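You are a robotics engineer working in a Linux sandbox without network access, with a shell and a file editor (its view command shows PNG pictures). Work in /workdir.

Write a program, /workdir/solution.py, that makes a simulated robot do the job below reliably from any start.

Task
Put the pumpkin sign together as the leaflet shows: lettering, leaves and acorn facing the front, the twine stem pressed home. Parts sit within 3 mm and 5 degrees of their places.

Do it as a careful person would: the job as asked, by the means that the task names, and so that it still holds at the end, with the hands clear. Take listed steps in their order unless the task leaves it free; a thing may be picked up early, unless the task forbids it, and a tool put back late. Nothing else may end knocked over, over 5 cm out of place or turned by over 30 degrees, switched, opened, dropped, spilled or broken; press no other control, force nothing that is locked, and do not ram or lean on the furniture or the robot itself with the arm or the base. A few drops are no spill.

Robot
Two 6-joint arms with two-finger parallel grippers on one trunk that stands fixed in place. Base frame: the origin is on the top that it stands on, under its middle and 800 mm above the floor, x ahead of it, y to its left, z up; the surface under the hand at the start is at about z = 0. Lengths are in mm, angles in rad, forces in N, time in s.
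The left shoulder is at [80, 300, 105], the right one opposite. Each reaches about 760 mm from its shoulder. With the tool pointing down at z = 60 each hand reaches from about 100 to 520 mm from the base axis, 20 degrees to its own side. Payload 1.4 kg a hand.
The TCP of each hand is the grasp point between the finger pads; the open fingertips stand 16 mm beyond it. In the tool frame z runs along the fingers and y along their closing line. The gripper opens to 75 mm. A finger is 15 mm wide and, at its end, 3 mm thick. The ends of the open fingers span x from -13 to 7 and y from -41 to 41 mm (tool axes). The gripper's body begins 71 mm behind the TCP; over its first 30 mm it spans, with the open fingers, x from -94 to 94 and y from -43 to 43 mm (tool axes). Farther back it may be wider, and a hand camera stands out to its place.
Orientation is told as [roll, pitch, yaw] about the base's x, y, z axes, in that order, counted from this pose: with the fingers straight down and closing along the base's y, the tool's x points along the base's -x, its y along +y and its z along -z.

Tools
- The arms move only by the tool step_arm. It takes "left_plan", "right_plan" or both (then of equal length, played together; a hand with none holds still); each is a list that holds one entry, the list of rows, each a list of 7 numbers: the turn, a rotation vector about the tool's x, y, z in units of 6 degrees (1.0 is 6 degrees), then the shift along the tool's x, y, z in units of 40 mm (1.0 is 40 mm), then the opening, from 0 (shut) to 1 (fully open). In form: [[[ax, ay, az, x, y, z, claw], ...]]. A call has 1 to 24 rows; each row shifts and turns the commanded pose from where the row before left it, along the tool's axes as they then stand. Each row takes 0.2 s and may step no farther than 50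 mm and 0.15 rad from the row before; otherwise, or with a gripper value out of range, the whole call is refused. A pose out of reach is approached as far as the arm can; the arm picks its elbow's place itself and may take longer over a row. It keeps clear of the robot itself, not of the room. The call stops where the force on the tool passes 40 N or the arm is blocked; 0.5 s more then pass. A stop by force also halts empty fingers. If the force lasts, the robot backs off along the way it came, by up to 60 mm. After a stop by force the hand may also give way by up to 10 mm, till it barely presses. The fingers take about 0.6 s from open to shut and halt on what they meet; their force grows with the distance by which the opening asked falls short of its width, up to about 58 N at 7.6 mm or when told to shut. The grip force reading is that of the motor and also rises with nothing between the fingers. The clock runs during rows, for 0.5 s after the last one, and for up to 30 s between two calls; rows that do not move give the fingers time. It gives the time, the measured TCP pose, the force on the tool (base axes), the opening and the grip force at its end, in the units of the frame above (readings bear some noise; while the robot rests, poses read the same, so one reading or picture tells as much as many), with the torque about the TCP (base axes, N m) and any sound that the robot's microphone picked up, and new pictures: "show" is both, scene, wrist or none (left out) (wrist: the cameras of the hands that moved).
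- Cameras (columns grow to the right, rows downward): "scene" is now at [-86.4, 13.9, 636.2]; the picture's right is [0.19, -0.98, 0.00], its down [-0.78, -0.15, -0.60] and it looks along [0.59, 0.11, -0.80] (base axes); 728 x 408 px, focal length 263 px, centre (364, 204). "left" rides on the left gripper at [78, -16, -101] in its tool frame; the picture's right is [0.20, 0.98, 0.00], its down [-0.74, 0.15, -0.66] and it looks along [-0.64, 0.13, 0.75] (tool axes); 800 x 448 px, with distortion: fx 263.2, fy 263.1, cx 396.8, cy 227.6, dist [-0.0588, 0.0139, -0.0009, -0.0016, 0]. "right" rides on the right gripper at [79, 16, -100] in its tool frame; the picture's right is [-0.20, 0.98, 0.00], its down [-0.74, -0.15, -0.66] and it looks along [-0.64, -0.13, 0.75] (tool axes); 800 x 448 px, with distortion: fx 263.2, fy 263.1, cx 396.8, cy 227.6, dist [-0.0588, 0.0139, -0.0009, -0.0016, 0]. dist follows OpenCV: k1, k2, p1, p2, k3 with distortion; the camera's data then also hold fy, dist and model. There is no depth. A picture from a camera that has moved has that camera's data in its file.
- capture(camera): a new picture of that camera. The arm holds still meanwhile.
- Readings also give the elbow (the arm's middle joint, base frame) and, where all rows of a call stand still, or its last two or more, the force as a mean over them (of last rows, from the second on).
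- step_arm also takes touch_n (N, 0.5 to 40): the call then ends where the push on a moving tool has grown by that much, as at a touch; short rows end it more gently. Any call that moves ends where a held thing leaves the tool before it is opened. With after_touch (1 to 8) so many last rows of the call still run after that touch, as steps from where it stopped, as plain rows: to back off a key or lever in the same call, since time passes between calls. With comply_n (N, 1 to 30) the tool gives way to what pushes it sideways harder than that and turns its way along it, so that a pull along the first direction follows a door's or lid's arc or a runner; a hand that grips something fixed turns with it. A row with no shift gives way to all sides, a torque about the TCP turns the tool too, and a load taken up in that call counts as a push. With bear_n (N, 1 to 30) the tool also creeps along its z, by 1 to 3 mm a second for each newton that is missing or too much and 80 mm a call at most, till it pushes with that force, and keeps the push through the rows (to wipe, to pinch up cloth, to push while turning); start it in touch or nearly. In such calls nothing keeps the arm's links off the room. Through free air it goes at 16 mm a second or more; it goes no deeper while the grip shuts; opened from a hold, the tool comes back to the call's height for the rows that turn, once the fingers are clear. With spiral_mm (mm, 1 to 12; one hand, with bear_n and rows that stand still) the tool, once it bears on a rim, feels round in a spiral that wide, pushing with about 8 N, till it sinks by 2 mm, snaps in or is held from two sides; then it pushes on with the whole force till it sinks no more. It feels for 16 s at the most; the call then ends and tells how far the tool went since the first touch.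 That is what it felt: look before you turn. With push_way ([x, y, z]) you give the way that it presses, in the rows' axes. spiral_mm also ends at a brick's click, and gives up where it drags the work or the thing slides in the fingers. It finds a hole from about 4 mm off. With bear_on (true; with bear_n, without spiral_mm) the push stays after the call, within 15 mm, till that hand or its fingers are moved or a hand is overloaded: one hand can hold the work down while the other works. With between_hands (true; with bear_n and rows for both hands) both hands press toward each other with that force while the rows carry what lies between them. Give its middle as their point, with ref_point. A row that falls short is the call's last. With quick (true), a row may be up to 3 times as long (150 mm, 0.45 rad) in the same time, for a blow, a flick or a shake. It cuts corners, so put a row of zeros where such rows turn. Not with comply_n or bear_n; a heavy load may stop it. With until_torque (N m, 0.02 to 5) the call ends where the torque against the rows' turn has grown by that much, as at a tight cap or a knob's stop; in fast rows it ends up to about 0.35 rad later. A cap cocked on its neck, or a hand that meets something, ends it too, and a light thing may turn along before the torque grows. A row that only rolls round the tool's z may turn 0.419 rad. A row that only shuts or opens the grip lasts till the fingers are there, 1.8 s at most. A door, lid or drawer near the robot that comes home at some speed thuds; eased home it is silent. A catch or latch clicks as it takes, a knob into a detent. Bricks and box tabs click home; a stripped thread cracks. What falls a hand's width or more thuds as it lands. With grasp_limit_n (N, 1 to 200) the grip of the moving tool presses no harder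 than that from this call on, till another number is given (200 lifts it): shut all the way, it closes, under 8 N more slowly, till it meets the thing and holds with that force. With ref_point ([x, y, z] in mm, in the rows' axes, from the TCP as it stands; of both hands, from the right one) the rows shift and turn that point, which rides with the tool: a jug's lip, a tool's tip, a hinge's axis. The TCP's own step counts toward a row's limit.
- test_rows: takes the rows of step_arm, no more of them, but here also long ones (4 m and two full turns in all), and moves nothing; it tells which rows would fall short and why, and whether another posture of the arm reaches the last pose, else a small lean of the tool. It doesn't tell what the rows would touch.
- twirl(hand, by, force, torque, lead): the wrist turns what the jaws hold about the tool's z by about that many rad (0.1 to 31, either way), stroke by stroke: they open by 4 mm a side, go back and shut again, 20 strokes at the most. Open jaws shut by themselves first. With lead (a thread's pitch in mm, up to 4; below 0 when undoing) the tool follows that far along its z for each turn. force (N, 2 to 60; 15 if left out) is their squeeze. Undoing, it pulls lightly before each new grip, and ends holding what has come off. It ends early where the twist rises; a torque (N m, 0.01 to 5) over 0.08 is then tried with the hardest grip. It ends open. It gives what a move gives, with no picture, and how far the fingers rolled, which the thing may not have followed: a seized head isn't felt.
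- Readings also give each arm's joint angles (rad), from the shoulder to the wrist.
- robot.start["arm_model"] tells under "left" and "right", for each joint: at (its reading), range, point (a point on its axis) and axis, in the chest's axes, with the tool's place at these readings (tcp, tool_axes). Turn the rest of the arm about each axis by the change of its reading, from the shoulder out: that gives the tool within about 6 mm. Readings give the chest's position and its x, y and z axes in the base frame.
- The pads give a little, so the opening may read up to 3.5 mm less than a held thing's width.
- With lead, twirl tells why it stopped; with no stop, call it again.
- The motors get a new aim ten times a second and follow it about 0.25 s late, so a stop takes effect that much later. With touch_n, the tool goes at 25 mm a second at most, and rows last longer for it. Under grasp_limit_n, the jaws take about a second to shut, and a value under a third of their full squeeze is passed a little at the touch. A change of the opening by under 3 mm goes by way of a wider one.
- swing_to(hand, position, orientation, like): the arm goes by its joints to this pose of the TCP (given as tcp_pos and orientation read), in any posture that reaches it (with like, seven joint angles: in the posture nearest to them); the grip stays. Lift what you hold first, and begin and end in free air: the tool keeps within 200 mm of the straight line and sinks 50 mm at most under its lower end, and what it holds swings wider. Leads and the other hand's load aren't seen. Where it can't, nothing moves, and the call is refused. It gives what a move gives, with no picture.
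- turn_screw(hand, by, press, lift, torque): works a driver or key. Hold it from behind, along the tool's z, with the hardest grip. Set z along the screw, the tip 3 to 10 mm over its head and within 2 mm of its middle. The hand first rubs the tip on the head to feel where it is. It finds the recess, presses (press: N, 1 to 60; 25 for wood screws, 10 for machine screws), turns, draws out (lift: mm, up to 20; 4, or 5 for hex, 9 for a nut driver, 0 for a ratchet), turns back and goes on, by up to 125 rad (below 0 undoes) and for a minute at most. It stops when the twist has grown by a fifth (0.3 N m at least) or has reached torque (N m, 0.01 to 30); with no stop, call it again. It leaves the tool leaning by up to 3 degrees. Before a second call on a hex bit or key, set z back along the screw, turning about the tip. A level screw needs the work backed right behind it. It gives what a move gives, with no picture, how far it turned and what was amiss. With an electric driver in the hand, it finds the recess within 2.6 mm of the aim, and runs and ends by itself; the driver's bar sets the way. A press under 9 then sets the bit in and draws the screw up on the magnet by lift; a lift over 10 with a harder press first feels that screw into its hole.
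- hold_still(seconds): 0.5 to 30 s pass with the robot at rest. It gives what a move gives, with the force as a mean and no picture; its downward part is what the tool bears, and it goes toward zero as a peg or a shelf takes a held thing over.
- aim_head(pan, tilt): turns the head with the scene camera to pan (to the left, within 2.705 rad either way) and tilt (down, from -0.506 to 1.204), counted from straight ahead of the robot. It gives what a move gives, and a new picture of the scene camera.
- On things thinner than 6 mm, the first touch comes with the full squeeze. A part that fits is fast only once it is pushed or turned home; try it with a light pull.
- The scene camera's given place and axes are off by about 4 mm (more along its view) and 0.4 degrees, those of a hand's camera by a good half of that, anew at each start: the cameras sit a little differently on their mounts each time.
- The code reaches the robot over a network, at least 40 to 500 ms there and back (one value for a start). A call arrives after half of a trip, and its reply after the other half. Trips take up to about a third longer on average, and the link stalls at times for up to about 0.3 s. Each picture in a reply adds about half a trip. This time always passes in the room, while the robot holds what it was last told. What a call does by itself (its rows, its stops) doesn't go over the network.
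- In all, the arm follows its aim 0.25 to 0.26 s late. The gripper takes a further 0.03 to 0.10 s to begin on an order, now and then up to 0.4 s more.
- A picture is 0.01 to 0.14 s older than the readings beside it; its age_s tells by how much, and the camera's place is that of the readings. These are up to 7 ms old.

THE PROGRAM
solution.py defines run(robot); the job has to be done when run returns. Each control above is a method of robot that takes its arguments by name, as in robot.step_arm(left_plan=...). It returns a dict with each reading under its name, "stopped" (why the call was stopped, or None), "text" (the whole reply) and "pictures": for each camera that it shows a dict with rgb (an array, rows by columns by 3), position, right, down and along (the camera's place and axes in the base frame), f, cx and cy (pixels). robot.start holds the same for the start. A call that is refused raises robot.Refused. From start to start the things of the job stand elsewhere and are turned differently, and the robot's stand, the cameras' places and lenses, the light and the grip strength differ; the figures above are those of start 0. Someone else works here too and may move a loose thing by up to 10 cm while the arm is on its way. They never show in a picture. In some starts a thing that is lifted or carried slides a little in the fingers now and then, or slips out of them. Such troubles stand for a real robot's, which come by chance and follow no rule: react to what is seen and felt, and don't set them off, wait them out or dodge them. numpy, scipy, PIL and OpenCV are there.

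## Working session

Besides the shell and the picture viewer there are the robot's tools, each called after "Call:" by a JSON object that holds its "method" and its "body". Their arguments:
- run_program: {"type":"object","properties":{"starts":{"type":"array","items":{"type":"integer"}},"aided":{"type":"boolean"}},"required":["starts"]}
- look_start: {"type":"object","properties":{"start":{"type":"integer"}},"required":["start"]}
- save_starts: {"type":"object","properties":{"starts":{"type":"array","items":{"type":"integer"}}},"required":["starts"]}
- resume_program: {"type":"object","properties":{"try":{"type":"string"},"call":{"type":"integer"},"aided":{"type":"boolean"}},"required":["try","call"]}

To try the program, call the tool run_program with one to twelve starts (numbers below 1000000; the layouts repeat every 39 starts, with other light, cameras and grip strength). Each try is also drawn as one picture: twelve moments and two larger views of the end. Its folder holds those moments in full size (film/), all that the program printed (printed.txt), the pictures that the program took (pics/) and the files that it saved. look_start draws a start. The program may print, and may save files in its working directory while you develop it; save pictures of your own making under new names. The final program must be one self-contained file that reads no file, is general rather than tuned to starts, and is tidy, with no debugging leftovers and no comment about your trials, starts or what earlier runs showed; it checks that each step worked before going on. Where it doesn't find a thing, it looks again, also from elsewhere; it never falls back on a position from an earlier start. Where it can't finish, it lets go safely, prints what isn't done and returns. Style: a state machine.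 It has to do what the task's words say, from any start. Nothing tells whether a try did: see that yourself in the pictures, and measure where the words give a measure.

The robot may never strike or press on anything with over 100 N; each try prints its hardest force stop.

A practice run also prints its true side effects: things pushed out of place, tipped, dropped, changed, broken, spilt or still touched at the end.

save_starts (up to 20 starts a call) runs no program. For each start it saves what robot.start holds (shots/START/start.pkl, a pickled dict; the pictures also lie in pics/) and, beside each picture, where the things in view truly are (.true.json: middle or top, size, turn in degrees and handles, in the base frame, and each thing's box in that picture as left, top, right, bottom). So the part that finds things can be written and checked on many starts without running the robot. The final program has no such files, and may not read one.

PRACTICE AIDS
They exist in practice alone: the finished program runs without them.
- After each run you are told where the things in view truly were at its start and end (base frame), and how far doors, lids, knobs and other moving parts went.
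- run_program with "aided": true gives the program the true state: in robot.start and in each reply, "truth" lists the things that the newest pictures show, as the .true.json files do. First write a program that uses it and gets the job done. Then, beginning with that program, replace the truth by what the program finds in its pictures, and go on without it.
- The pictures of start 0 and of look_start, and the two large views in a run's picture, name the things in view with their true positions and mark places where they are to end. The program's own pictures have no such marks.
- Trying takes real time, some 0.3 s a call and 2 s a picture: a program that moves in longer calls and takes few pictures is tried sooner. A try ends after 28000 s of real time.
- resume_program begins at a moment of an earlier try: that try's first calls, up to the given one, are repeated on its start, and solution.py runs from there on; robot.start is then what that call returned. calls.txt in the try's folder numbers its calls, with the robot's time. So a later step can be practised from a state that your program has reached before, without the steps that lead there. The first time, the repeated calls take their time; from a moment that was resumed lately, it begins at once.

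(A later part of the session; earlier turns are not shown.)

View /workdir/runs/002_start1/pics/000_scene.png

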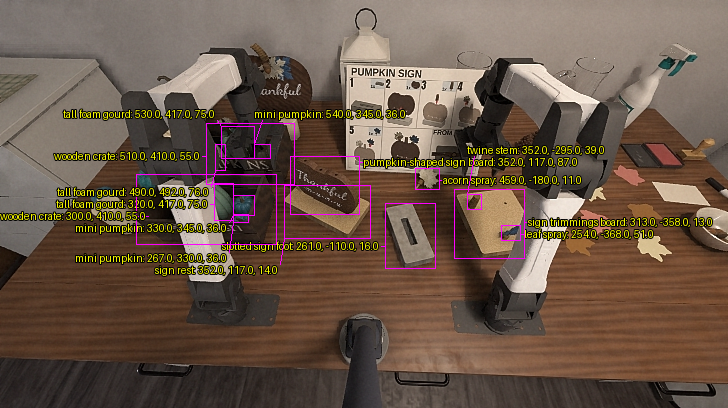

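```bash
cd /workdir; cat > tab.py <<'E'
import json,glob,pickle
names=['slotted sign foot','pumpkin-shaped sign board','sign rest','sign trimmings board','twine stem','leaf spray','acorn spray','sign leaflet']
T={}
alln=set()
for s in range(39):
    d={}
    for c in ['scene','left','right']:
        for t in json.load(open(f'shots/{s}/pics/000_{c}.true.json'))['things']:
            d.setdefault(t['name'],t); alln.add(t['name'])
    T[s]=d
for n in names:
    print(n)
    for s in range(39):
        t=T[s].get(n)
        print(' ',s, None if t is None else (t['centre'],t['size'],t['yaw'],t['tilt'],t['foot_top_z'],[k for k in t if k not in('name','centre','size','yaw','tilt','foot_top_z','box')]))
print(alln)
E
python3 tab.py
```

```text
slotted sign foot
  0 ([329.0, -88.0, 16.0], [170.0, 78.0, 32.0], 90.0, 0, [0.0, 32.0], [])
  1 ([261.0, -110.0, 16.0], [170.0, 78.0, 32.0], -165.0, 0, [0.0, 32.0], [])
  2 ([356.0, -35.0, 16.0], [170.0, 78.0, 32.0], -179.0, 0, [0.0, 32.0], [])
  3 ([286.0, -89.0, 16.0], [170.0, 78.0, 32.0], -102.0, 0, [0.0, 32.0], [])
  4 ([378.0, 12.0, 16.0], [170.0, 78.0, 32.0], 66.0, 0, [0.0, 32.0], [])
  5 ([349.0, -81.0, 16.0], [170.0, 78.0, 32.0], 171.0, 0, [0.0, 32.0], [])
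  6 ([212.0, -158.0, 16.0], [170.0, 78.0, 32.0], -117.0, 0, [0.0, 32.0], [])
  7 ([387.0, -182.0, 16.0], [170.0, 78.0, 32.0], -60.0, 0, [0.0, 32.0], [])
  8 ([206.0, -10.0, 16.0], [170.0, 78.0, 32.0], 177.0, 0, [0.0, 32.0], [])
  9 ([264.0, -189.0, 16.0], [170.0, 78.0, 32.0], 112.0, 0, [0.0, 32.0], [])
  10 ([219.0, 136.0, 16.0], [170.0, 78.0, 32.0], -67.0, 0, [0.0, 32.0], [])
  11 ([289.0, -39.0, 16.0], [170.0, 78.0, 32.0], -174.0, 0, [0.0, 32.0], [])
  12 ([313.0, 22.0, 16.0], [170.0, 78.0, 32.0], -177.0, 0, [0.0, 32.0], [])
  13 ([177.0, -65.0, 16.0], [170.0, 78.0, 32.0], -178.0, 0, [0.0, 32.0], [])
  14 ([233.0, -86.0, 16.0], [170.0, 78.0, 32.0], 14.0, 0, [0.0, 32.0], [])
  15 ([235.0, 8.0, 16.0], [170.0, 78.0, 32.0], 178.0, 0, [0.0, 32.0], [])
  16 ([368.0, -162.0, 16.0], [170.0, 78.0, 32.0], 95.0, 0, [0.0, 32.0], [])
  17 ([283.0, -152.0, 16.0], [170.0, 78.0, 32.0], -158.0, 0, [0.0, 32.0], [])
  18 ([278.0, -9.0, 16.0], [170.0, 78.0, 32.0], 172.0, 0, [0.0, 32.0], [])
  19 ([212.0, 188.0, 16.0], [170.0, 78.0, 32.0], 124.0, 0, [0.0, 32.0], [])
  20 ([253.0, 217.0, 16.0], [170.0, 78.0, 32.0], 123.0, 0, [0.0, 32.0], [])
  21 ([267.0, 204.0, 16.0], [170.0, 78.0, 32.0], -135.0, 0, [0.0, 32.0], [])
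  22 ([247.0, 222.0, 16.0], [170.0, 78.0, 32.0], -143.0, 0, [0.0, 32.0], [])
  23 ([210.0, -189.0, 16.0], [170.0, 78.0, 32.0], -4.0, 0, [0.0, 32.0], [])
  24 ([182.0, -91.0, 16.0], [170.0, 78.0, 32.0], -159.0, 0, [0.0, 32.0], [])
  25 ([309.0, -160.0, 16.0], [170.0, 78.0, 32.0], -7.0, 0, [0.0, 32.0], [])
  26 ([203.0, -32.0, 16.0], [170.0, 78.0, 32.0], -11.0, 0, [0.0, 32.0], [])
  27 ([295.0, 223.0, 16.0], [170.0, 78.0, 32.0], 159.0, 0, [0.0, 32.0], [])
  28 ([288.0, -224.0, 16.0], [170.0, 78.0, 32.0], 157.0, 0, [0.0, 32.0], [])
  29 ([233.0, 141.0, 16.0], [170.0, 78.0, 32.0], 147.0, 0, [0.0, 32.0], [])
  30 ([279.0, 99.0, 16.0], [170.0, 78.0, 32.0], -154.0, 0, [0.0, 32.0], [])
  31 ([371.0, 39.0, 16.0], [170.0, 78.0, 32.0], -29.0, 0, [0.0, 32.0], [])
  32 ([210.0, 12.0, 16.0], [170.0, 78.0, 32.0], 94.0, 0, [0.0, 32.0], [])
  33 ([167.0, -101.0, 16.0], [170.0, 78.0, 32.0], -27.0, 0, [0.0, 32.0], [])
  34 ([230.0, -92.0, 16.0], [170.0, 78.0, 32.0], 135.0, 0, [0.0, 32.0], [])
  35 ([320.0, 50.0, 16.0], [170.0, 78.0, 32.0], 150.0, 0, [0.0, 32.0], [])
  36 ([338.0, 255.0, 16.0], [170.0, 78.0, 32.0], -27.0, 0, [0.0, 32.0], [])
  37 ([239.0, 218.0, 16.0], [170.0, 78.0, 32.0], 22.0, 0, [0.0, 32.0], [])
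  38 ([242.0, 216.0, 16.0], [170.0, 78.0, 32.0], 74.0, 0, [0.0, 32.0], [])
pumpkin-shaped sign board
  0 ([287.0, 144.0, 87.0], [206.0, 18.0, 160.0], -72.0, 0, [7.0, 167.0], [])
  1 ([352.0, 117.0, 87.0], [206.0, 18.0, 160.0], -118.0, 0, [7.0, 167.0], [])
  2 ([362.0, 156.0, 87.0], [206.0, 18.0, 160.0], -103.0, 0, [7.0, 167.0], [])
  3 ([318.0, 147.0, 87.0], [206.0, 18.0, 160.0], -126.0, 0, [7.0, 167.0], [])
  4 ([374.0, 244.0, 87.0], [206.0, 18.0, 160.0], -97.0, 0, [7.0, 167.0], [])
  5 ([326.0, 174.0, 87.0], [206.0, 18.0, 160.0], -105.0, 0, [7.0, 167.0], [])
  6 ([282.0, 69.0, 87.0], [206.0, 18.0, 160.0], -96.0, 0, [7.0, 167.0], [])
  7 ([339.0, 61.0, 87.0], [206.0, 18.0, 160.0], -91.0, 0, [7.0, 167.0], [])
  8 ([322.0, 208.0, 87.0], [206.0, 18.0, 160.0], -116.0, 0, [7.0, 167.0], [])
  9 ([251.0, 67.0, 87.0], [206.0, 18.0, 160.0], -87.0, 0, [7.0, 167.0], [])
  10 ([337.0, 365.0, 87.0], [206.0, 18.0, 160.0], -84.0, 0, [7.0, 167.0], [])
  11 ([301.0, 206.0, 87.0], [206.0, 18.0, 160.0], -121.0, 0, [7.0, 167.0], [])
  12 ([339.0, 213.0, 87.0], [206.0, 18.0, 160.0], -117.0, 0, [7.0, 167.0], [])
  13 ([267.0, 160.0, 87.0], [206.0, 18.0, 160.0], -60.0, 0, [7.0, 167.0], [])
  14 ([326.0, 107.0, 87.0], [206.0, 18.0, 160.0], -92.0, 0, [7.0, 167.0], [])
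  15 ([317.0, 235.0, 87.0], [206.0, 18.0, 160.0], -103.0, 0, [7.0, 167.0], [])
  16 ([331.0, 87.0, 87.0], [206.0, 18.0, 160.0], -95.0, 0, [7.0, 167.0], [])
  17 ([323.0, 75.0, 87.0], [206.0, 18.0, 160.0], -71.0, 0, [7.0, 167.0], [])
  18 ([367.0, 233.0, 87.0], [206.0, 18.0, 160.0], -110.0, 0, [7.0, 167.0], [])
  19 ([286.0, 437.0, 87.0], [206.0, 18.0, 160.0], -92.0, 0, [7.0, 167.0], [])
  20 ([300.0, 482.0, 87.0], [206.0, 18.0, 160.0], -75.0, 0, [7.0, 167.0], [])
  21 ([307.0, 465.0, 87.0], [206.0, 18.0, 160.0], -86.0, 0, [7.0, 167.0], [])
  22 ([312.0, 459.0, 87.0], [206.0, 18.0, 160.0], -83.0, 0, [7.0, 167.0], [])
  23 ([291.0, 8.0, 87.0], [206.0, 18.0, 160.0], -125.0, 0, [7.0, 167.0], [])
  24 ([272.0, 125.0, 87.0], [206.0, 18.0, 160.0], -109.0, 0, [7.0, 167.0], [])
  25 ([352.0, 57.0, 87.0], [206.0, 18.0, 160.0], -111.0, 0, [7.0, 167.0], [])
  26 ([343.0, 258.0, 87.0], [206.0, 18.0, 160.0], -106.0, 0, [7.0, 167.0], [])
  27 ([302.0, 438.0, 87.0], [206.0, 18.0, 160.0], -78.0, 0, [7.0, 167.0], [])
  28 ([258.0, 50.0, 87.0], [206.0, 18.0, 160.0], -58.0, 0, [7.0, 167.0], [])
  29 ([324.0, 376.0, 87.0], [206.0, 18.0, 160.0], -71.0, 0, [7.0, 167.0], [])
  30 ([339.0, 352.0, 87.0], [206.0, 18.0, 160.0], -78.0, 0, [7.0, 167.0], [])
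  31 ([366.0, 266.0, 87.0], [206.0, 18.0, 160.0], -87.0, 0, [7.0, 167.0], [])
  32 ([338.0, 204.0, 87.0], [206.0, 18.0, 160.0], -86.0, 0, [7.0, 167.0], [])
  33 ([285.0, 128.0, 87.0], [206.0, 18.0, 160.0], -83.0, 0, [7.0, 167.0], [])
  34 ([339.0, 152.0, 87.0], [206.0, 18.0, 160.0], -112.0, 0, [7.0, 167.0], [])
  35 ([378.0, 274.0, 87.0], [206.0, 18.0, 160.0], -90.0, 0, [7.0, 167.0], [])
  36 ([308.0, 476.0, 87.0], [206.0, 18.0, 160.0], -97.0, 0, [7.0, 167.0], [])
  37 ([307.0, 446.0, 87.0], [206.0, 18.0, 160.0], -101.0, 0, [7.0, 167.0], [])
  38 ([308.0, 460.0, 87.0], [206.0, 18.0, 160.0], -64.0, 0, [7.0, 167.0], [])
sign rest
  0 ([287.0, 145.0, 14.0], [220.0, 120.0, 27.0], -72.0, 0, [0.0, 27.0], [])
  1 ([352.0, 117.0, 14.0], [220.0, 120.0, 27.0], -118.0, 0, [0.0, 27.0], [])
  2 ([362.0, 156.0, 14.0], [220.0, 120.0, 27.0], -103.0, 0, [0.0, 27.0], [])
  3 ([318.0, 147.0, 14.0], [220.0, 120.0, 27.0], -126.0, 0, [0.0, 27.0], [])
  4 ([374.0, 244.0, 14.0], [220.0, 120.0, 27.0], -97.0, 0, [0.0, 27.0], [])
  5 ([326.0, 174.0, 14.0], [220.0, 120.0, 27.0], -105.0, 0, [0.0, 27.0], [])
  6 None
  7 ([339.0, 61.0, 14.0], [220.0, 120.0, 27.0], -91.0, 0, [0.0, 27.0], [])
  8 ([322.0, 209.0, 14.0], [220.0, 120.0, 27.0], -116.0, 0, [0.0, 27.0], [])
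  9 None
  10 ([337.0, 366.0, 14.0], [220.0, 120.0, 27.0], -84.0, 0, [0.0, 27.0], [])
  11 ([301.0, 207.0, 14.0], [220.0, 120.0, 27.0], -121.0, 0, [0.0, 27.0], [])
  12 ([339.0, 213.0, 14.0], [220.0, 120.0, 27.0], -117.0, 0, [0.0, 27.0], [])
  13 ([267.0, 162.0, 14.0], [220.0, 120.0, 27.0], -60.0, 0, [0.0, 27.0], [])
  14 ([326.0, 108.0, 14.0], [220.0, 120.0, 27.0], -92.0, 0, [0.0, 27.0], [])
  15 ([317.0, 234.0, 14.0], [220.0, 120.0, 27.0], -103.0, 0, [0.0, 27.0], [])
  16 ([331.0, 87.0, 14.0], [220.0, 120.0, 27.0], -95.0, 0, [0.0, 27.0], [])
  17 None
  18 ([367.0, 233.0, 14.0], [220.0, 120.0, 27.0], -110.0, 0, [0.0, 27.0], [])
  19 ([286.0, 437.0, 14.0], [220.0, 120.0, 27.0], -92.0, 0, [0.0, 27.0], [])
  20 ([300.0, 482.0, 14.0], [220.0, 120.0, 27.0], -75.0, 0, [0.0, 27.0], [])
  21 ([307.0, 465.0, 14.0], [220.0, 120.0, 27.0], -86.0, 0, [0.0, 27.0], [])
  22 ([312.0, 459.0, 14.0], [220.0, 120.0, 27.0], -83.0, 0, [0.0, 27.0], [])
  23 None
  24 None
  25 None
  26 ([343.0, 258.0, 14.0], [220.0, 120.0, 27.0], -106.0, 0, [0.0, 27.0], [])
  27 ([302.0, 438.0, 14.0], [220.0, 120.0, 27.0], -78.0, 0, [0.0, 27.0], [])
  28 None
  29 ([324.0, 376.0, 14.0], [220.0, 120.0, 27.0], -71.0, 0, [0.0, 27.0], [])
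  30 ([339.0, 353.0, 14.0], [220.0, 120.0, 27.0], -78.0, 0, [0.0, 27.0], [])
  31 ([366.0, 267.0, 14.0], [220.0, 120.0, 27.0], -87.0, 0, [0.0, 27.0], [])
  32 ([338.0, 204.0, 14.0], [220.0, 120.0, 27.0], -86.0, 0, [0.0, 27.0], [])
  33 ([285.0, 128.0, 14.0], [220.0, 120.0, 27.0], -83.0, 0, [0.0, 27.0], [])
  34 ([339.0, 152.0, 14.0], [220.0, 120.0, 27.0], -112.0, 0, [0.0, 27.0], [])
  35 ([378.0, 274.0, 14.0], [220.0, 120.0, 27.0], -90.0, 0, [0.0, 27.0], [])
  36 ([308.0, 477.0, 14.0], [220.0, 120.0, 27.0], -97.0, 0, [0.0, 27.0], [])
  37 ([307.0, 446.0, 14.0], [220.0, 120.0, 27.0], -101.0, 0, [0.0, 27.0], [])
  38 ([308.0, 460.0, 14.0], [220.0, 120.0, 27.0], -64.0, 0, [0.0, 27.0], [])
sign trimmings board
  0 ([293.0, -328.0, 13.0], [170.0, 190.0, 25.0], -108.0, 0, [0.0, 25.0], [])
  1 ([313.0, -358.0, 13.0], [170.0, 190.0, 25.0], -80.0, 0, [0.0, 25.0], [])
  2 ([305.0, -264.0, 13.0], [170.0, 190.0, 25.0], -92.0, 0, [0.0, 25.0], [])
  3 ([335.0, -315.0, 13.0], [170.0, 190.0, 25.0], -104.0, 0, [0.0, 25.0], [])
  4 ([354.0, -251.0, 13.0], [170.0, 190.0, 25.0], -80.0, 0, [0.0, 25.0], [])
  5 ([337.0, -320.0, 13.0], [170.0, 190.0, 25.0], -101.0, 0, [0.0, 25.0], [])
  6 ([293.0, -381.0, 13.0], [170.0, 190.0, 25.0], -82.0, 0, [0.0, 25.0], [])
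  7 ([352.0, -383.0, 13.0], [170.0, 190.0, 25.0], -92.0, 0, [0.0, 25.0], [])
  8 ([336.0, -205.0, 13.0], [170.0, 190.0, 25.0], -66.0, 0, [0.0, 25.0], [])
  9 ([280.0, -398.0, 13.0], [170.0, 190.0, 25.0], -89.0, 0, [0.0, 25.0], [])
  10 ([332.0, -82.0, 13.0], [170.0, 190.0, 25.0], -76.0, 0, [0.0, 25.0], [])
  11 ([350.0, -303.0, 13.0], [170.0, 190.0, 25.0], -84.0, 0, [0.0, 25.0], [])
  12 ([334.0, -188.0, 13.0], [170.0, 190.0, 25.0], -92.0, 0, [0.0, 25.0], [])
  13 ([293.0, -339.0, 13.0], [170.0, 190.0, 25.0], -94.0, 0, [0.0, 25.0], [])
  14 ([356.0, -319.0, 13.0], [170.0, 190.0, 25.0], -96.0, 0, [0.0, 25.0], [])
  15 ([334.0, -258.0, 13.0], [170.0, 190.0, 25.0], -94.0, 0, [0.0, 25.0], [])
  16 ([350.0, -455.0, 13.0], [170.0, 190.0, 25.0], -86.0, 0, [0.0, 25.0], [])
  17 None
  18 ([353.0, -222.0, 13.0], [170.0, 190.0, 25.0], -94.0, 0, [0.0, 25.0], [])
  19 None
  20 None
  21 None
  22 None
  23 ([282.0, -437.0, 13.0], [170.0, 190.0, 25.0], -89.0, 0, [0.0, 25.0], [])
  24 ([302.0, -375.0, 13.0], [170.0, 190.0, 25.0], -82.0, 0, [0.0, 25.0], [])
  25 None
  26 ([307.0, -229.0, 13.0], [170.0, 190.0, 25.0], -93.0, 0, [0.0, 25.0], [])
  27 None
  28 ([298.0, -401.0, 13.0], [170.0, 190.0, 25.0], -87.0, 0, [0.0, 25.0], [])
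  29 ([315.0, -92.0, 13.0], [170.0, 190.0, 25.0], -60.0, 0, [0.0, 25.0], [])
  30 ([315.0, -105.0, 13.0], [170.0, 190.0, 25.0], -77.0, 0, [0.0, 25.0], [])
  31 ([356.0, -170.0, 13.0], [170.0, 190.0, 25.0], -98.0, 0, [0.0, 25.0], [])
  32 ([311.0, -243.0, 13.0], [170.0, 190.0, 25.0], -63.0, 0, [0.0, 25.0], [])
  33 ([302.0, -330.0, 13.0], [170.0, 190.0, 25.0], -79.0, 0, [0.0, 25.0], [])
  34 ([324.0, -296.0, 13.0], [170.0, 190.0, 25.0], -88.0, 0, [0.0, 25.0], [])
  35 ([317.0, -162.0, 13.0], [170.0, 190.0, 25.0], -101.0, 0, [0.0, 25.0], [])
  36 None
  37 None
  38 None
twine stem
  0 ([358.0, -292.0, 39.0], [23.0, 23.0, 64.0], -18.0, 0, [7.0, 71.0], [])
  1 ([352.0, -295.0, 39.0], [23.0, 23.0, 64.0], 10.0, 0, [7.0, 71.0], [])
  2 ([443.0, -198.0, 10.0], [23.0, 23.0, 64.0], 88.0, 94, [-6.0, 26.0], [])
  3 ([425.0, -202.0, 10.0], [23.0, 23.0, 64.0], 164.0, 94, [-8.0, 28.0], [])
  4 ([394.0, -188.0, 39.0], [23.0, 23.0, 64.0], 10.0, 0, [7.0, 71.0], [])
  5 ([429.0, -199.0, 11.0], [23.0, 23.0, 64.0], 169.0, 94, [-6.0, 28.0], [])
  6 ([391.0, -248.0, 10.0], [23.0, 23.0, 64.0], -42.0, 94, [-6.0, 26.0], [])
  7 ([404.0, -330.0, 39.0], [23.0, 23.0, 64.0], -2.0, 0, [7.0, 71.0], [])
  8 ([450.0, -79.0, 10.0], [23.0, 23.0, 64.0], -77.0, 94, [-6.0, 26.0], [])
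  9 ([350.0, -255.0, 11.0], [23.0, 23.0, 64.0], -174.0, 94, [-7.0, 29.0], [])
  10 ([367.0, -17.0, 39.0], [23.0, 23.0, 64.0], 14.0, 0, [7.0, 71.0], [])
  11 ([394.0, -242.0, 39.0], [23.0, 23.0, 64.0], 6.0, 0, [7.0, 71.0], [])
  12 ([386.0, -136.0, 39.0], [23.0, 23.0, 64.0], -2.0, 0, [7.0, 71.0], [])
  13 ([376.0, -209.0, 10.0], [23.0, 23.0, 64.0], 10.0, 94, [-6.0, 26.0], [])
  14 ([412.0, -270.0, 39.0], [23.0, 23.0, 64.0], -6.0, 0, [7.0, 71.0], [])
  15 ([497.0, -205.0, 10.0], [23.0, 23.0, 64.0], -95.0, 94, [-8.0, 28.0], [])
  16 ([396.0, -396.0, 39.0], [23.0, 23.0, 64.0], 4.0, 0, [7.0, 71.0], [])
  17 ([397.0, -396.0, 39.0], [23.0, 23.0, 64.0], -3.0, 0, [7.0, 71.0], [])
  18 ([406.0, -171.0, 39.0], [23.0, 23.0, 64.0], -4.0, 0, [7.0, 71.0], [])
  19 ([340.0, 0.0, 39.0], [23.0, 23.0, 64.0], 0.0, 0, [7.0, 71.0], [])
  20 ([343.0, 52.0, 39.0], [23.0, 23.0, 64.0], 10.0, 0, [7.0, 71.0], [])
  21 ([421.0, 126.0, 11.0], [23.0, 23.0, 64.0], -13.0, 94, [-6.0, 28.0], [])
  22 ([475.0, 7.0, 10.0], [23.0, 23.0, 64.0], -92.0, 94, [-8.0, 28.0], [])
  23 ([331.0, -381.0, 39.0], [23.0, 23.0, 64.0], 1.0, 0, [7.0, 71.0], [])
  24 ([325.0, -229.0, 11.0], [23.0, 23.0, 64.0], 178.0, 94, [-7.0, 28.0], [])
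  25 ([464.0, -331.0, 10.0], [23.0, 23.0, 64.0], -102.0, 94, [-8.0, 28.0], [])
  26 ([418.0, -99.0, 11.0], [23.0, 23.0, 64.0], -34.0, 94, [-6.0, 27.0], [])
  27 ([430.0, 79.0, 39.0], [23.0, 23.0, 64.0], 74.0, 1, [7.0, 71.0], [])
  28 ([346.0, -344.0, 39.0], [23.0, 23.0, 64.0], 3.0, 0, [7.0, 71.0], [])
  29 ([359.0, 78.0, 11.0], [23.0, 23.0, 64.0], -121.0, 94, [-5.0, 27.0], [])
  30 ([434.0, 31.0, 11.0], [23.0, 23.0, 64.0], 95.0, 94, [-6.0, 27.0], [])
  31 ([413.0, -122.0, 39.0], [23.0, 23.0, 64.0], -8.0, 0, [7.0, 71.0], [])
  32 ([412.0, -139.0, 10.0], [23.0, 23.0, 64.0], -67.0, 94, [-8.0, 28.0], [])
  33 ([341.0, -266.0, 39.0], [23.0, 23.0, 64.0], 11.0, 0, [7.0, 71.0], [])
  34 ([429.0, -153.0, 11.0], [23.0, 23.0, 64.0], -2.0, 94, [-4.0, 26.0], [])
  35 ([436.0, -112.0, 32.0], [23.0, 23.0, 64.0], -94.0, 0, [0.0, 64.0], [])
  36 ([341.0, 104.0, 39.0], [23.0, 23.0, 64.0], 14.0, 0, [7.0, 71.0], [])
  37 ([385.0, 138.0, 10.0], [23.0, 23.0, 64.0], 178.0, 94, [-8.0, 28.0], [])
  38 ([390.0, 50.0, 39.0], [23.0, 23.0, 64.0], 0.0, 0, [7.0, 71.0], [])
leaf spray
  0 ([236.0, -309.0, 51.0], [69.0, 15.0, 89.0], -108.0, 0, [7.0, 96.0], [])
  1 ([254.0, -368.0, 51.0], [69.0, 15.0, 89.0], -80.0, 0, [7.0, 96.0], [])
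  2 ([245.0, -261.0, 51.0], [69.0, 15.0, 89.0], -92.0, 0, [7.0, 96.0], [])
  3 ([277.0, -301.0, 51.0], [69.0, 15.0, 89.0], -104.0, 0, [7.0, 96.0], [])
  4 ([295.0, -261.0, 51.0], [69.0, 15.0, 89.0], -80.0, 0, [7.0, 96.0], [])
  5 ([278.0, -308.0, 51.0], [69.0, 15.0, 89.0], -101.0, 0, [7.0, 96.0], [])
  6 None
  7 ([292.0, -380.0, 51.0], [69.0, 15.0, 89.0], -92.0, 0, [7.0, 96.0], [])
  8 ([281.0, -229.0, 51.0], [69.0, 15.0, 89.0], -66.0, 0, [7.0, 96.0], [])
  9 ([220.0, -399.0, 51.0], [69.0, 15.0, 89.0], -89.0, 0, [7.0, 96.0], [])
  10 ([273.0, -96.0, 51.0], [69.0, 15.0, 89.0], -76.0, 0, [7.0, 96.0], [])
  11 ([290.0, -309.0, 51.0], [69.0, 15.0, 89.0], -84.0, 0, [7.0, 96.0], [])
  12 ([274.0, -186.0, 51.0], [69.0, 15.0, 89.0], -92.0, 0, [7.0, 96.0], [])
  13 ([234.0, -335.0, 51.0], [69.0, 15.0, 89.0], -94.0, 0, [7.0, 96.0], [])
  14 ([297.0, -312.0, 51.0], [69.0, 15.0, 89.0], -96.0, 0, [7.0, 96.0], [])
  15 ([274.0, -253.0, 51.0], [69.0, 15.0, 89.0], -94.0, 0, [7.0, 96.0], [])
  16 ([290.0, -459.0, 51.0], [69.0, 15.0, 89.0], -86.0, 0, [7.0, 96.0], [])
  17 ([285.0, -445.0, 51.0], [69.0, 15.0, 89.0], -93.0, 0, [7.0, 96.0], [])
  18 ([293.0, -218.0, 51.0], [69.0, 15.0, 89.0], -94.0, 0, [7.0, 96.0], [])
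  19 ([230.0, -55.0, 51.0], [69.0, 15.0, 89.0], -90.0, 0, [7.0, 96.0], [])
  20 ([244.0, -21.0, 51.0], [69.0, 15.0, 89.0], -80.0, 0, [7.0, 96.0], [])
  21 ([293.0, 3.0, 51.0], [69.0, 15.0, 89.0], -98.0, 0, [7.0, 96.0], [])
  22 ([265.0, -31.0, 51.0], [69.0, 15.0, 89.0], -94.0, 0, [7.0, 96.0], [])
  23 None
  24 ([242.0, -383.0, 51.0], [69.0, 15.0, 89.0], -82.0, 0, [7.0, 96.0], [])
  25 ([247.0, -371.0, 51.0], [69.0, 15.0, 89.0], -97.0, 0, [7.0, 96.0], [])
  26 ([247.0, -226.0, 51.0], [69.0, 15.0, 89.0], -93.0, 0, [7.0, 96.0], [])
  27 ([279.0, -12.0, 51.0], [69.0, 15.0, 89.0], -88.0, 0, [7.0, 96.0], [])
  28 ([238.0, -403.0, 51.0], [69.0, 15.0, 89.0], -87.0, 0, [7.0, 96.0], [])
  29 ([263.0, -121.0, 51.0], [69.0, 15.0, 89.0], -60.0, 0, [7.0, 96.0], [])
  30 ([256.0, -118.0, 51.0], [69.0, 15.0, 89.0], -77.0, 0, [7.0, 96.0], [])
  31 ([296.0, -162.0, 51.0], [69.0, 15.0, 89.0], -98.0, 0, [7.0, 96.0], [])
  32 ([258.0, -270.0, 51.0], [69.0, 15.0, 89.0], -63.0, 0, [7.0, 96.0], [])
  33 ([243.0, -341.0, 51.0], [69.0, 15.0, 89.0], -79.0, 0, [7.0, 96.0], [])
  34 ([264.0, -298.0, 51.0], [69.0, 15.0, 89.0], -88.0, 0, [7.0, 96.0], [])
  35 ([258.0, -151.0, 51.0], [69.0, 15.0, 89.0], -101.0, 0, [7.0, 96.0], [])
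  36 ([248.0, 25.0, 51.0], [69.0, 15.0, 89.0], -76.0, 0, [7.0, 96.0], [])
  37 ([300.0, 3.0, 51.0], [69.0, 15.0, 89.0], -87.0, 0, [7.0, 96.0], [])
  38 ([280.0, -5.0, 51.0], [69.0, 15.0, 89.0], -90.0, 0, [7.0, 96.0], [])
acorn spray
  0 ([206.0, -184.0, 13.0], [69.0, 30.0, 89.0], 64.0, 99, [-10.0, 35.0], [])
  1 ([459.0, -180.0, 11.0], [69.0, 30.0, 89.0], 61.0, 66, [-32.0, 53.0], [])
  2 ([325.0, -112.0, 11.0], [69.0, 30.0, 89.0], 157.0, 66, [-32.0, 53.0], [])
  3 ([481.0, -320.0, 13.0], [69.0, 30.0, 89.0], -58.0, 99, [-10.0, 35.0], [])
  4 ([154.0, -121.0, 16.0], [69.0, 30.0, 89.0], -72.0, 73, [-30.0, 62.0], [])
  5 ([307.0, -171.0, 11.0], [69.0, 30.0, 89.0], 173.0, 66, [-32.0, 53.0], [])
  6 ([368.0, -228.0, 11.0], [69.0, 30.0, 89.0], 61.0, 66, [-31.0, 53.0], [])
  7 ([293.0, -549.0, 16.0], [69.0, 30.0, 89.0], 71.0, 73, [-30.0, 62.0], [])
  8 ([314.0, -357.0, 16.0], [69.0, 30.0, 89.0], 1.0, 73, [-30.0, 62.0], [])
  9 ([372.0, -509.0, 16.0], [69.0, 30.0, 89.0], 99.0, 73, [-30.0, 62.0], [])
  10 ([355.0, 106.0, 16.0], [69.0, 30.0, 89.0], -27.0, 73, [-30.0, 62.0], [])
  11 ([261.0, -108.0, 14.0], [69.0, 30.0, 89.0], 179.0, 63, [-22.0, 51.0], [])
  12 ([401.0, -312.0, 11.0], [69.0, 30.0, 89.0], -56.0, 66, [-32.0, 53.0], [])
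  13 ([285.0, -185.0, 13.0], [69.0, 30.0, 89.0], -16.0, 99, [-10.0, 35.0], [])
  14 ([231.0, -166.0, 11.0], [69.0, 30.0, 89.0], 163.0, 66, [-32.0, 53.0], [])
  15 ([238.0, -121.0, 16.0], [69.0, 30.0, 89.0], 34.0, 73, [-30.0, 62.0], [])
  16 ([203.0, -480.0, 16.0], [69.0, 30.0, 89.0], 10.0, 73, [-30.0, 62.0], [])
  17 ([194.0, -430.0, 16.0], [69.0, 30.0, 89.0], -20.0, 73, [-30.0, 62.0], [])
  18 ([497.0, -333.0, 13.0], [69.0, 30.0, 89.0], -125.0, 99, [-10.0, 35.0], [])
  19 ([113.0, -41.0, 16.0], [69.0, 30.0, 89.0], -55.0, 73, [-30.0, 62.0], [])
  20 ([595.0, -120.0, 16.0], [69.0, 30.0, 89.0], 21.0, 73, [-30.0, 62.0], [])
  21 ([188.0, 19.0, 16.0], [69.0, 30.0, 89.0], -115.0, 73, [-30.0, 62.0], [])
  22 ([200.0, 5.0, 11.0], [69.0, 30.0, 89.0], -168.0, 66, [-32.0, 53.0], [])
  23 ([341.0, -272.0, 16.0], [69.0, 30.0, 89.0], -129.0, 73, [-30.0, 62.0], [])
  24 ([235.0, -221.0, 16.0], [69.0, 30.0, 89.0], -81.0, 73, [-30.0, 62.0], [])
  25 ([545.0, -426.0, 16.0], [69.0, 30.0, 89.0], 21.0, 73, [-30.0, 62.0], [])
  26 ([408.0, -48.0, 11.0], [69.0, 30.0, 89.0], -171.0, 66, [-32.0, 53.0], [])
  27 ([211.0, 6.0, 16.0], [69.0, 30.0, 89.0], -18.0, 73, [-30.0, 62.0], [])
  28 ([304.0, -542.0, 16.0], [69.0, 30.0, 89.0], 7.0, 73, [-30.0, 62.0], [])
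  29 ([429.0, -195.0, 11.0], [69.0, 30.0, 89.0], 39.0, 66, [-32.0, 53.0], [])
  30 ([166.0, -20.0, 13.0], [69.0, 30.0, 89.0], 84.0, 99, [-10.0, 35.0], [])
  31 ([216.0, -173.0, 16.0], [69.0, 30.0, 89.0], 27.0, 73, [-30.0, 62.0], [])
  32 ([547.0, -382.0, 16.0], [69.0, 30.0, 89.0], 43.0, 73, [-30.0, 62.0], [])
  33 ([409.0, -394.0, 31.0], [69.0, 30.0, 89.0], -149.0, 37, [-26.0, 88.0], [])
  34 ([533.0, -378.0, 16.0], [69.0, 30.0, 89.0], 170.0, 73, [-30.0, 62.0], [])
  35 ([400.0, -352.0, 16.0], [69.0, 30.0, 89.0], 8.0, 73, [-30.0, 62.0], [])
  36 ([496.0, -96.0, 16.0], [69.0, 30.0, 89.0], -20.0, 73, [-30.0, 62.0], [])
  37 ([157.0, -62.0, 16.0], [69.0, 30.0, 89.0], -91.0, 73, [-30.0, 62.0], [])
  38 ([179.0, -112.0, 16.0], [69.0, 30.0, 89.0], -113.0, 73, [-30.0, 62.0], [])
sign leaflet
  0 ([538.0, -82.0, 133.0], [420.0, 193.0, 265.0], -90.0, 0, [0.0, 265.0], [])
  1 None
  2 None
  3 None
  4 None
  5 None
  6 ([520.0, -136.0, 133.0], [420.0, 193.0, 265.0], -89.0, 0, [0.0, 265.0], [])
  7 ([587.0, -169.0, 133.0], [420.0, 193.0, 265.0], -90.0, 0, [0.0, 265.0], [])
  8 None
  9 None
  10 ([591.0, 155.0, 133.0], [420.0, 193.0, 265.0], -90.0, 0, [0.0, 265.0], [])
  11 None
  12 None
  13 ([525.0, -85.0, 133.0], [420.0, 193.0, 265.0], -86.0, 0, [0.0, 265.0], [])
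  14 None
  15 None
  16 ([567.0, -127.0, 133.0], [420.0, 193.0, 265.0], -89.0, 0, [0.0, 265.0], [])
  17 None
  18 None
  19 ([504.0, 138.0, 133.0], [420.0, 193.0, 265.0], -90.0, 0, [0.0, 265.0], [])
  20 ([558.0, 240.0, 133.0], [420.0, 193.0, 265.0], -82.0, 0, [0.0, 265.0], [])
  21 ([578.0, 181.0, 133.0], [420.0, 193.0, 265.0], -89.0, 0, [0.0, 265.0], [])
  22 ([587.0, 279.0, 133.0], [420.0, 193.0, 265.0], -92.0, 0, [0.0, 265.0], [])
  23 ([523.0, -164.0, 133.0], [420.0, 193.0, 265.0], -92.0, 0, [0.0, 265.0], [])
  24 ([529.0, -111.0, 133.0], [420.0, 193.0, 265.0], -90.0, 0, [0.0, 265.0], [])
  25 None
  26 None
  27 ([562.0, 254.0, 133.0], [420.0, 193.0, 265.0], -90.0, 0, [0.0, 265.0], [])
  28 None
  29 ([582.0, 91.0, 133.0], [420.0, 193.0, 265.0], -89.0, 0, [0.0, 265.0], [])
  30 ([574.0, 85.0, 133.0], [420.0, 193.0, 265.0], -95.0, 0, [0.0, 265.0], [])
  31 None
  32 None
  33 None
  34 ([559.0, -96.0, 133.0], [420.0, 193.0, 265.0], -92.0, 0, [0.0, 265.0], [])
  35 None
  36 ([579.0, 206.0, 133.0], [420.0, 193.0, 265.0], -88.0, 0, [0.0, 265.0], [])
  37 ([583.0, 219.0, 133.0], [420.0, 193.0, 265.0], -90.0, 0, [0.0, 265.0], [])
  38 ([555.0, 273.0, 133.0], [420.0, 193.0, 265.0], -88.0, 0, [0.0, 265.0], [])
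{'slotted sign foot', 'fabric maple leaf', 'sign leaflet', 'pumpkin-shaped sign board', 'tall foam gourd', 'wooden crate', 'large pine cone', 'leaf spray', 'mini pumpkin', 'sign trimmings board', 'sign rest', 'twine stem', 'short battery candle', 'acorn spray'}
```

```bash
cd /workdir; cat > mont.py <<'E'
import sys,cv2,numpy as np,pickle
def grid(ims,cols):
    h=max(i.shape[0] for i in ims);w=max(i.shape[1] for i in ims)
    rows=(len(ims)+cols-1)//cols
    G=np.zeros((rows*h,cols*w,3),np.uint8)
    for k,i in enumerate(ims): G[k//cols*h:k//cols*h+i.shape[0],k%cols*w:k%cols*w+i.shape[1]]=i
    return G
if __name__=='__main__':
    for b in range(0,39,8):
        ims=[]
        for s in range(b,min(b+8,39)):
            d=pickle.load(open(f'shots/{s}/start.pkl','rb'))
            im=d['pictures']['scene']['rgb'][:,:,::-1].copy()
            cv2.putText(im,str(s),(5,25),0,0.9,(0,255,255),2)
            ims.append(im)
        cv2.imwrite(f'v/m{b}.jpg',grid(ims,2),[1,92])
E
mkdir -p v; python3 mont.py; python3 - <<'E'
import pickle,numpy as np
for s in range(39):
    d=pickle.load(open(f'/workdir/shots/{s}/start.pkl','rb'))
    p=d['pictures']
    print(s,d['left_tcp_pos'],d['right_tcp_pos'],d['head pan, tilt'],p['scene']['position'],p['scene']['f'],p['left']['f'],p['right']['f'],p['left']['cx'],p['left']['dist'][:2], d['arm_model']['left']['point'][0], d['chest position'])
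E
```

```text
0 [305.4, 295.8, 129.0] [397.2, -295.6, 124.4] [0.187, 0.925] [-86.4  13.9 636.2] 262.8 263.2 263.2 396.8 [-0.0588  0.0139] [60.0, 300.0, -40.9] [-0.1, 0.1, 105.1]
1 [398.5, 294.8, 121.0] [397.0, -295.3, 115.4] [0.033, 0.951] [-86.7   2.4 634.3] 263.0 263.2 263.2 396.8 [-0.0588  0.0139] [60.0, 300.0, -40.9] [-0.1, 0.1, 104.9]
2 [398.0, 297.2, 113.1] [397.8, -295.5, 118.9] [-0.176, 1.014] [-91.6 -12.2 629.8] 308.5 263.2 263.2 396.8 [-0.0588  0.0139] [60.0, 300.0, -40.9] [0.1, -0.1, 105.1]
3 [386.8, 218.3, 131.3] [397.4, -295.4, 119.5] [-0.157, 0.916] [-85.5 -11.8 636.8] 305.3 263.2 263.2 396.8 [-0.0588  0.0139] [60.0, 300.0, -40.9] [0.1, -0.1, 105.1]
4 [294.7, 373.6, 119.1] [397.0, -296.1, 118.8] [0.202, 0.977] [-89.7  14.4 632.3] 243.5 263.2 263.2 396.8 [-0.0588  0.0139] [60.0, 300.0, -40.9] [-0.0, 0.1, 105.2]
5 [396.5, 299.0, 113.0] [397.8, -295.3, 119.2] [-0.15, 0.777] [-78.3 -12.4 648. ] 259.7 263.2 263.2 396.8 [-0.0588  0.0139] [60.0, 300.0, -40.9] [-0.1, -0.0, 104.8]
6 [394.9, 295.3, 132.4] [395.4, -294.9, 126.6] [-0.442, 0.963] [-94.4 -31.1 633.4] 248.5 263.2 263.2 396.8 [-0.0588  0.0139] [60.0, 300.0, -40.9] [0.2, -0.2, 104.9]
7 [398.1, 295.5, 122.1] [396.6, -295.2, 127.6] [-0.166, 0.866] [-82.9 -12.9 640.7] 284.2 263.2 263.2 396.8 [-0.0588  0.0139] [60.0, 300.0, -40.9] [-0.0, -0.1, 105.0]
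8 [392.5, 302.4, 111.1] [396.8, -295.1, 119.0] [0.166, 1.005] [-91.   11.6 630.4] 283.8 263.2 263.2 396.8 [-0.0588  0.0139] [60.0, 300.0, -40.9] [0.1, -0.1, 104.9]
9 [398.7, 295.9, 120.8] [161.4, -542.2, 140.2] [-0.11, 0.888] [-83.5  -8.4 639. ] 289.5 263.2 263.2 396.8 [-0.0588  0.0139] [60.0, 300.0, -40.9] [0.0, 0.0, 105.2]
10 [398.3, 296.2, 114.0] [397.5, -295.1, 119.0] [0.251, 1.007] [-92.4  17.4 630.2] 274.2 263.2 263.2 396.8 [-0.0588  0.0139] [60.0, 300.0, -40.9] [-0.1, -0.3, 105.2]
11 [398.4, 296.8, 125.5] [396.9, -295.7, 118.9] [-0.005, 1.061] [-9.370e+01 -3.000e-01  6.265e+02] 243.9 263.2 263.2 396.8 [-0.0588  0.0139] [60.0, 300.0, -40.9] [-0.1, 0.1, 105.0]
12 [394.7, 298.2, 109.4] [397.4, -295.6, 119.2] [0.065, 1.119] [-97.9   4.1 622.8] 249.0 263.2 263.2 396.8 [-0.0588  0.0139] [60.0, 300.0, -40.9] [0.0, 0.1, 105.0]
13 [387.3, 220.5, 124.9] [397.5, -295.1, 118.6] [-0.271, 1.196] [-105.4  -15.2  618.3] 248.3 263.2 263.2 396.8 [-0.0588  0.0139] [60.0, 300.0, -40.9] [0.1, -0.0, 105.1]
14 [396.4, 295.7, 113.0] [398.1, -295.2, 119.3] [-0.18, 1.002] [-90.9 -12.6 630.6] 260.2 263.2 263.2 396.8 [-0.0588  0.0139] [60.0, 300.0, -40.9] [0.2, -0.1, 104.9]
15 [398.3, 301.0, 121.4] [393.0, -295.2, 117.5] [-0.126, 1.073] [-95.   -8.2 625.8] 272.3 263.2 263.2 396.8 [-0.0588  0.0139] [60.0, 300.0, -40.9] [0.1, 0.0, 105.0]
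16 [396.6, 295.0, 113.6] [397.0, -295.2, 120.3] [-0.496, 0.89] [-92.4 -36.6 638.8] 283.7 263.2 263.2 396.8 [-0.0588  0.0139] [60.0, 300.0, -40.9] [0.1, 0.1, 104.9]
17 [394.9, 295.4, 114.4] [189.4, -629.1, 117.8] [-0.389, 1.04] [-97.3 -25.7 628. ] 287.9 263.2 263.2 396.8 [-0.0588  0.0139] [60.0, 300.0, -40.9] [0.1, -0.1, 104.8]
18 [397.3, 302.0, 112.1] [397.0, -295.6, 119.2] [0.045, 1.014] [-90.6   3.2 629.7] 317.3 263.2 263.2 396.8 [-0.0588  0.0139] [60.0, 300.0, -40.9] [0.0, -0.0, 105.1]
19 [387.8, 220.8, 121.8] [396.3, -295.6, 119.4] [0.77, 1.028] [-110.8   47.6  628.8] 253.0 263.2 263.2 396.8 [-0.0588  0.0139] [60.0, 300.0, -40.9] [0.2, -0.1, 104.8]
20 [391.5, 295.2, 114.1] [396.9, -295.2, 119.4] [0.461, 0.831] [-88.4  35.6 643.5] 286.3 263.2 263.2 396.8 [-0.0588  0.0139] [60.0, 300.0, -40.9] [-0.1, 0.0, 105.3]
21 [397.7, 295.4, 111.0] [398.0, -294.6, 119.0] [0.501, 1.021] [-99.5  33.1 629.3] 291.8 263.2 263.2 396.8 [-0.0588  0.0139] [60.0, 300.0, -40.9] [-0.2, 0.0, 105.0]
22 [397.6, 294.9, 112.3] [398.7, -296.2, 119.3] [0.433, 0.897] [-90.6  32.  638.4] 306.6 263.2 263.2 396.8 [-0.0588  0.0139] [60.0, 300.0, -40.9] [-0.1, -0.0, 105.0]
23 [399.1, 294.9, 128.5] [397.4, -295.7, 123.9] [-0.405, 0.939] [-91.9 -29.2 635.2] 287.8 263.2 263.2 396.8 [-0.0588  0.0139] [60.0, 300.0, -40.9] [-0.1, 0.0, 104.9]
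24 [397.5, 295.6, 128.4] [392.1, -295.3, 123.3] [-0.136, 0.935] [-86.4 -10.1 635.4] 267.9 263.2 263.2 396.8 [-0.0588  0.0139] [60.0, 300.0, -40.9] [0.1, 0.1, 105.0]
25 [398.0, 295.6, 124.4] [189.0, -629.1, 115.9] [-0.232, 0.967] [-89.5 -16.6 633.1] 252.5 263.2 263.2 396.8 [-0.0588  0.0139] [60.0, 300.0, -40.9] [-0.1, 0.1, 105.0]
26 [398.3, 297.6, 116.0] [398.7, -295.5, 119.0] [0.262, 0.92] [-87.4  19.4 636.6] 296.7 263.2 263.2 396.8 [-0.0588  0.0139] [60.0, 300.0, -40.9] [0.2, 0.0, 105.0]
27 [392.2, 295.7, 118.9] [394.2, -295.3, 124.3] [0.529, 1.033] [-101.1   34.4  628.5] 246.5 263.2 263.2 396.8 [-0.0588  0.0139] [60.0, 300.0, -40.9] [0.2, 0.1, 105.1]
28 [397.7, 295.5, 126.1] [159.9, -541.5, 124.1] [-0.45, 1.002] [-96.8 -30.5 630.5] 304.9 263.2 263.2 396.8 [-0.0588  0.0139] [60.0, 300.0, -40.9] [0.0, 0.1, 105.0]
29 [397.4, 298.5, 112.2] [396.1, -295.1, 119.0] [0.222, 0.904] [-85.8  16.7 637.8] 316.1 263.2 263.2 396.8 [-0.0588  0.0139] [60.0, 300.0, -40.9] [0.0, -0.1, 104.9]
30 [397.4, 301.4, 111.3] [397.5, -295.3, 119.5] [0.529, 1.012] [-100.    35.1  629.9] 292.4 263.2 263.2 396.8 [-0.0588  0.0139] [60.0, 300.0, -40.9] [-0.0, -0.0, 105.1]
31 [400.2, 299.3, 113.9] [396.5, -294.8, 119.2] [0.068, 0.997] [-89.7   4.8 631. ] 245.1 263.2 263.2 396.8 [-0.0588  0.0139] [60.0, 300.0, -40.9] [-0.0, -0.2, 105.0]
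32 [399.4, 298.9, 120.6] [397.4, -295.5, 114.4] [-0.094, 0.927] [-85.5  -7.1 636.1] 252.0 263.2 263.2 396.8 [-0.0588  0.0139] [60.0, 300.0, -40.9] [-0.0, -0.1, 104.9]
33 [397.9, 295.2, 112.4] [394.3, -295.2, 121.2] [0.021, 1.016] [-90.7   1.4 629.7] 248.1 263.2 263.2 396.8 [-0.0588  0.0139] [60.0, 300.0, -40.9] [0.1, -0.0, 105.1]
34 [397.3, 295.2, 111.9] [397.4, -295.3, 119.2] [-0.138, 0.916] [-85.3 -10.4 636.9] 325.6 263.2 263.2 396.8 [-0.0588  0.0139] [60.0, 300.0, -40.9] [-0.1, -0.0, 105.0]
35 [396.3, 298.6, 116.1] [395.4, -295.4, 124.8] [0.012, 0.988] [-89.    0.8 631.6] 331.2 263.2 263.2 396.8 [-0.0588  0.0139] [60.0, 300.0, -40.9] [-0.1, 0.2, 105.1]
36 [392.8, 294.9, 113.2] [396.8, -295.0, 119.2] [0.541, 0.778] [-89.2  42.5 647.7] 278.8 263.2 263.2 396.8 [-0.0588  0.0139] [60.0, 300.0, -40.9] [0.1, 0.1, 104.9]
37 [398.5, 296.0, 119.9] [397.3, -295.0, 119.4] [0.668, 1.016] [-105.5   43.   629.7] 327.9 263.2 263.2 396.8 [-0.0588  0.0139] [60.0, 300.0, -40.9] [0.1, 0.1, 104.7]
38 [396.9, 295.4, 118.2] [395.4, -295.4, 124.7] [0.288, 0.911] [-87.4  21.5 637.2] 284.8 263.2 263.2 396.8 [-0.0588  0.0139] [60.0, 300.0, -40.9] [-0.0, -0.1, 105.0]
```

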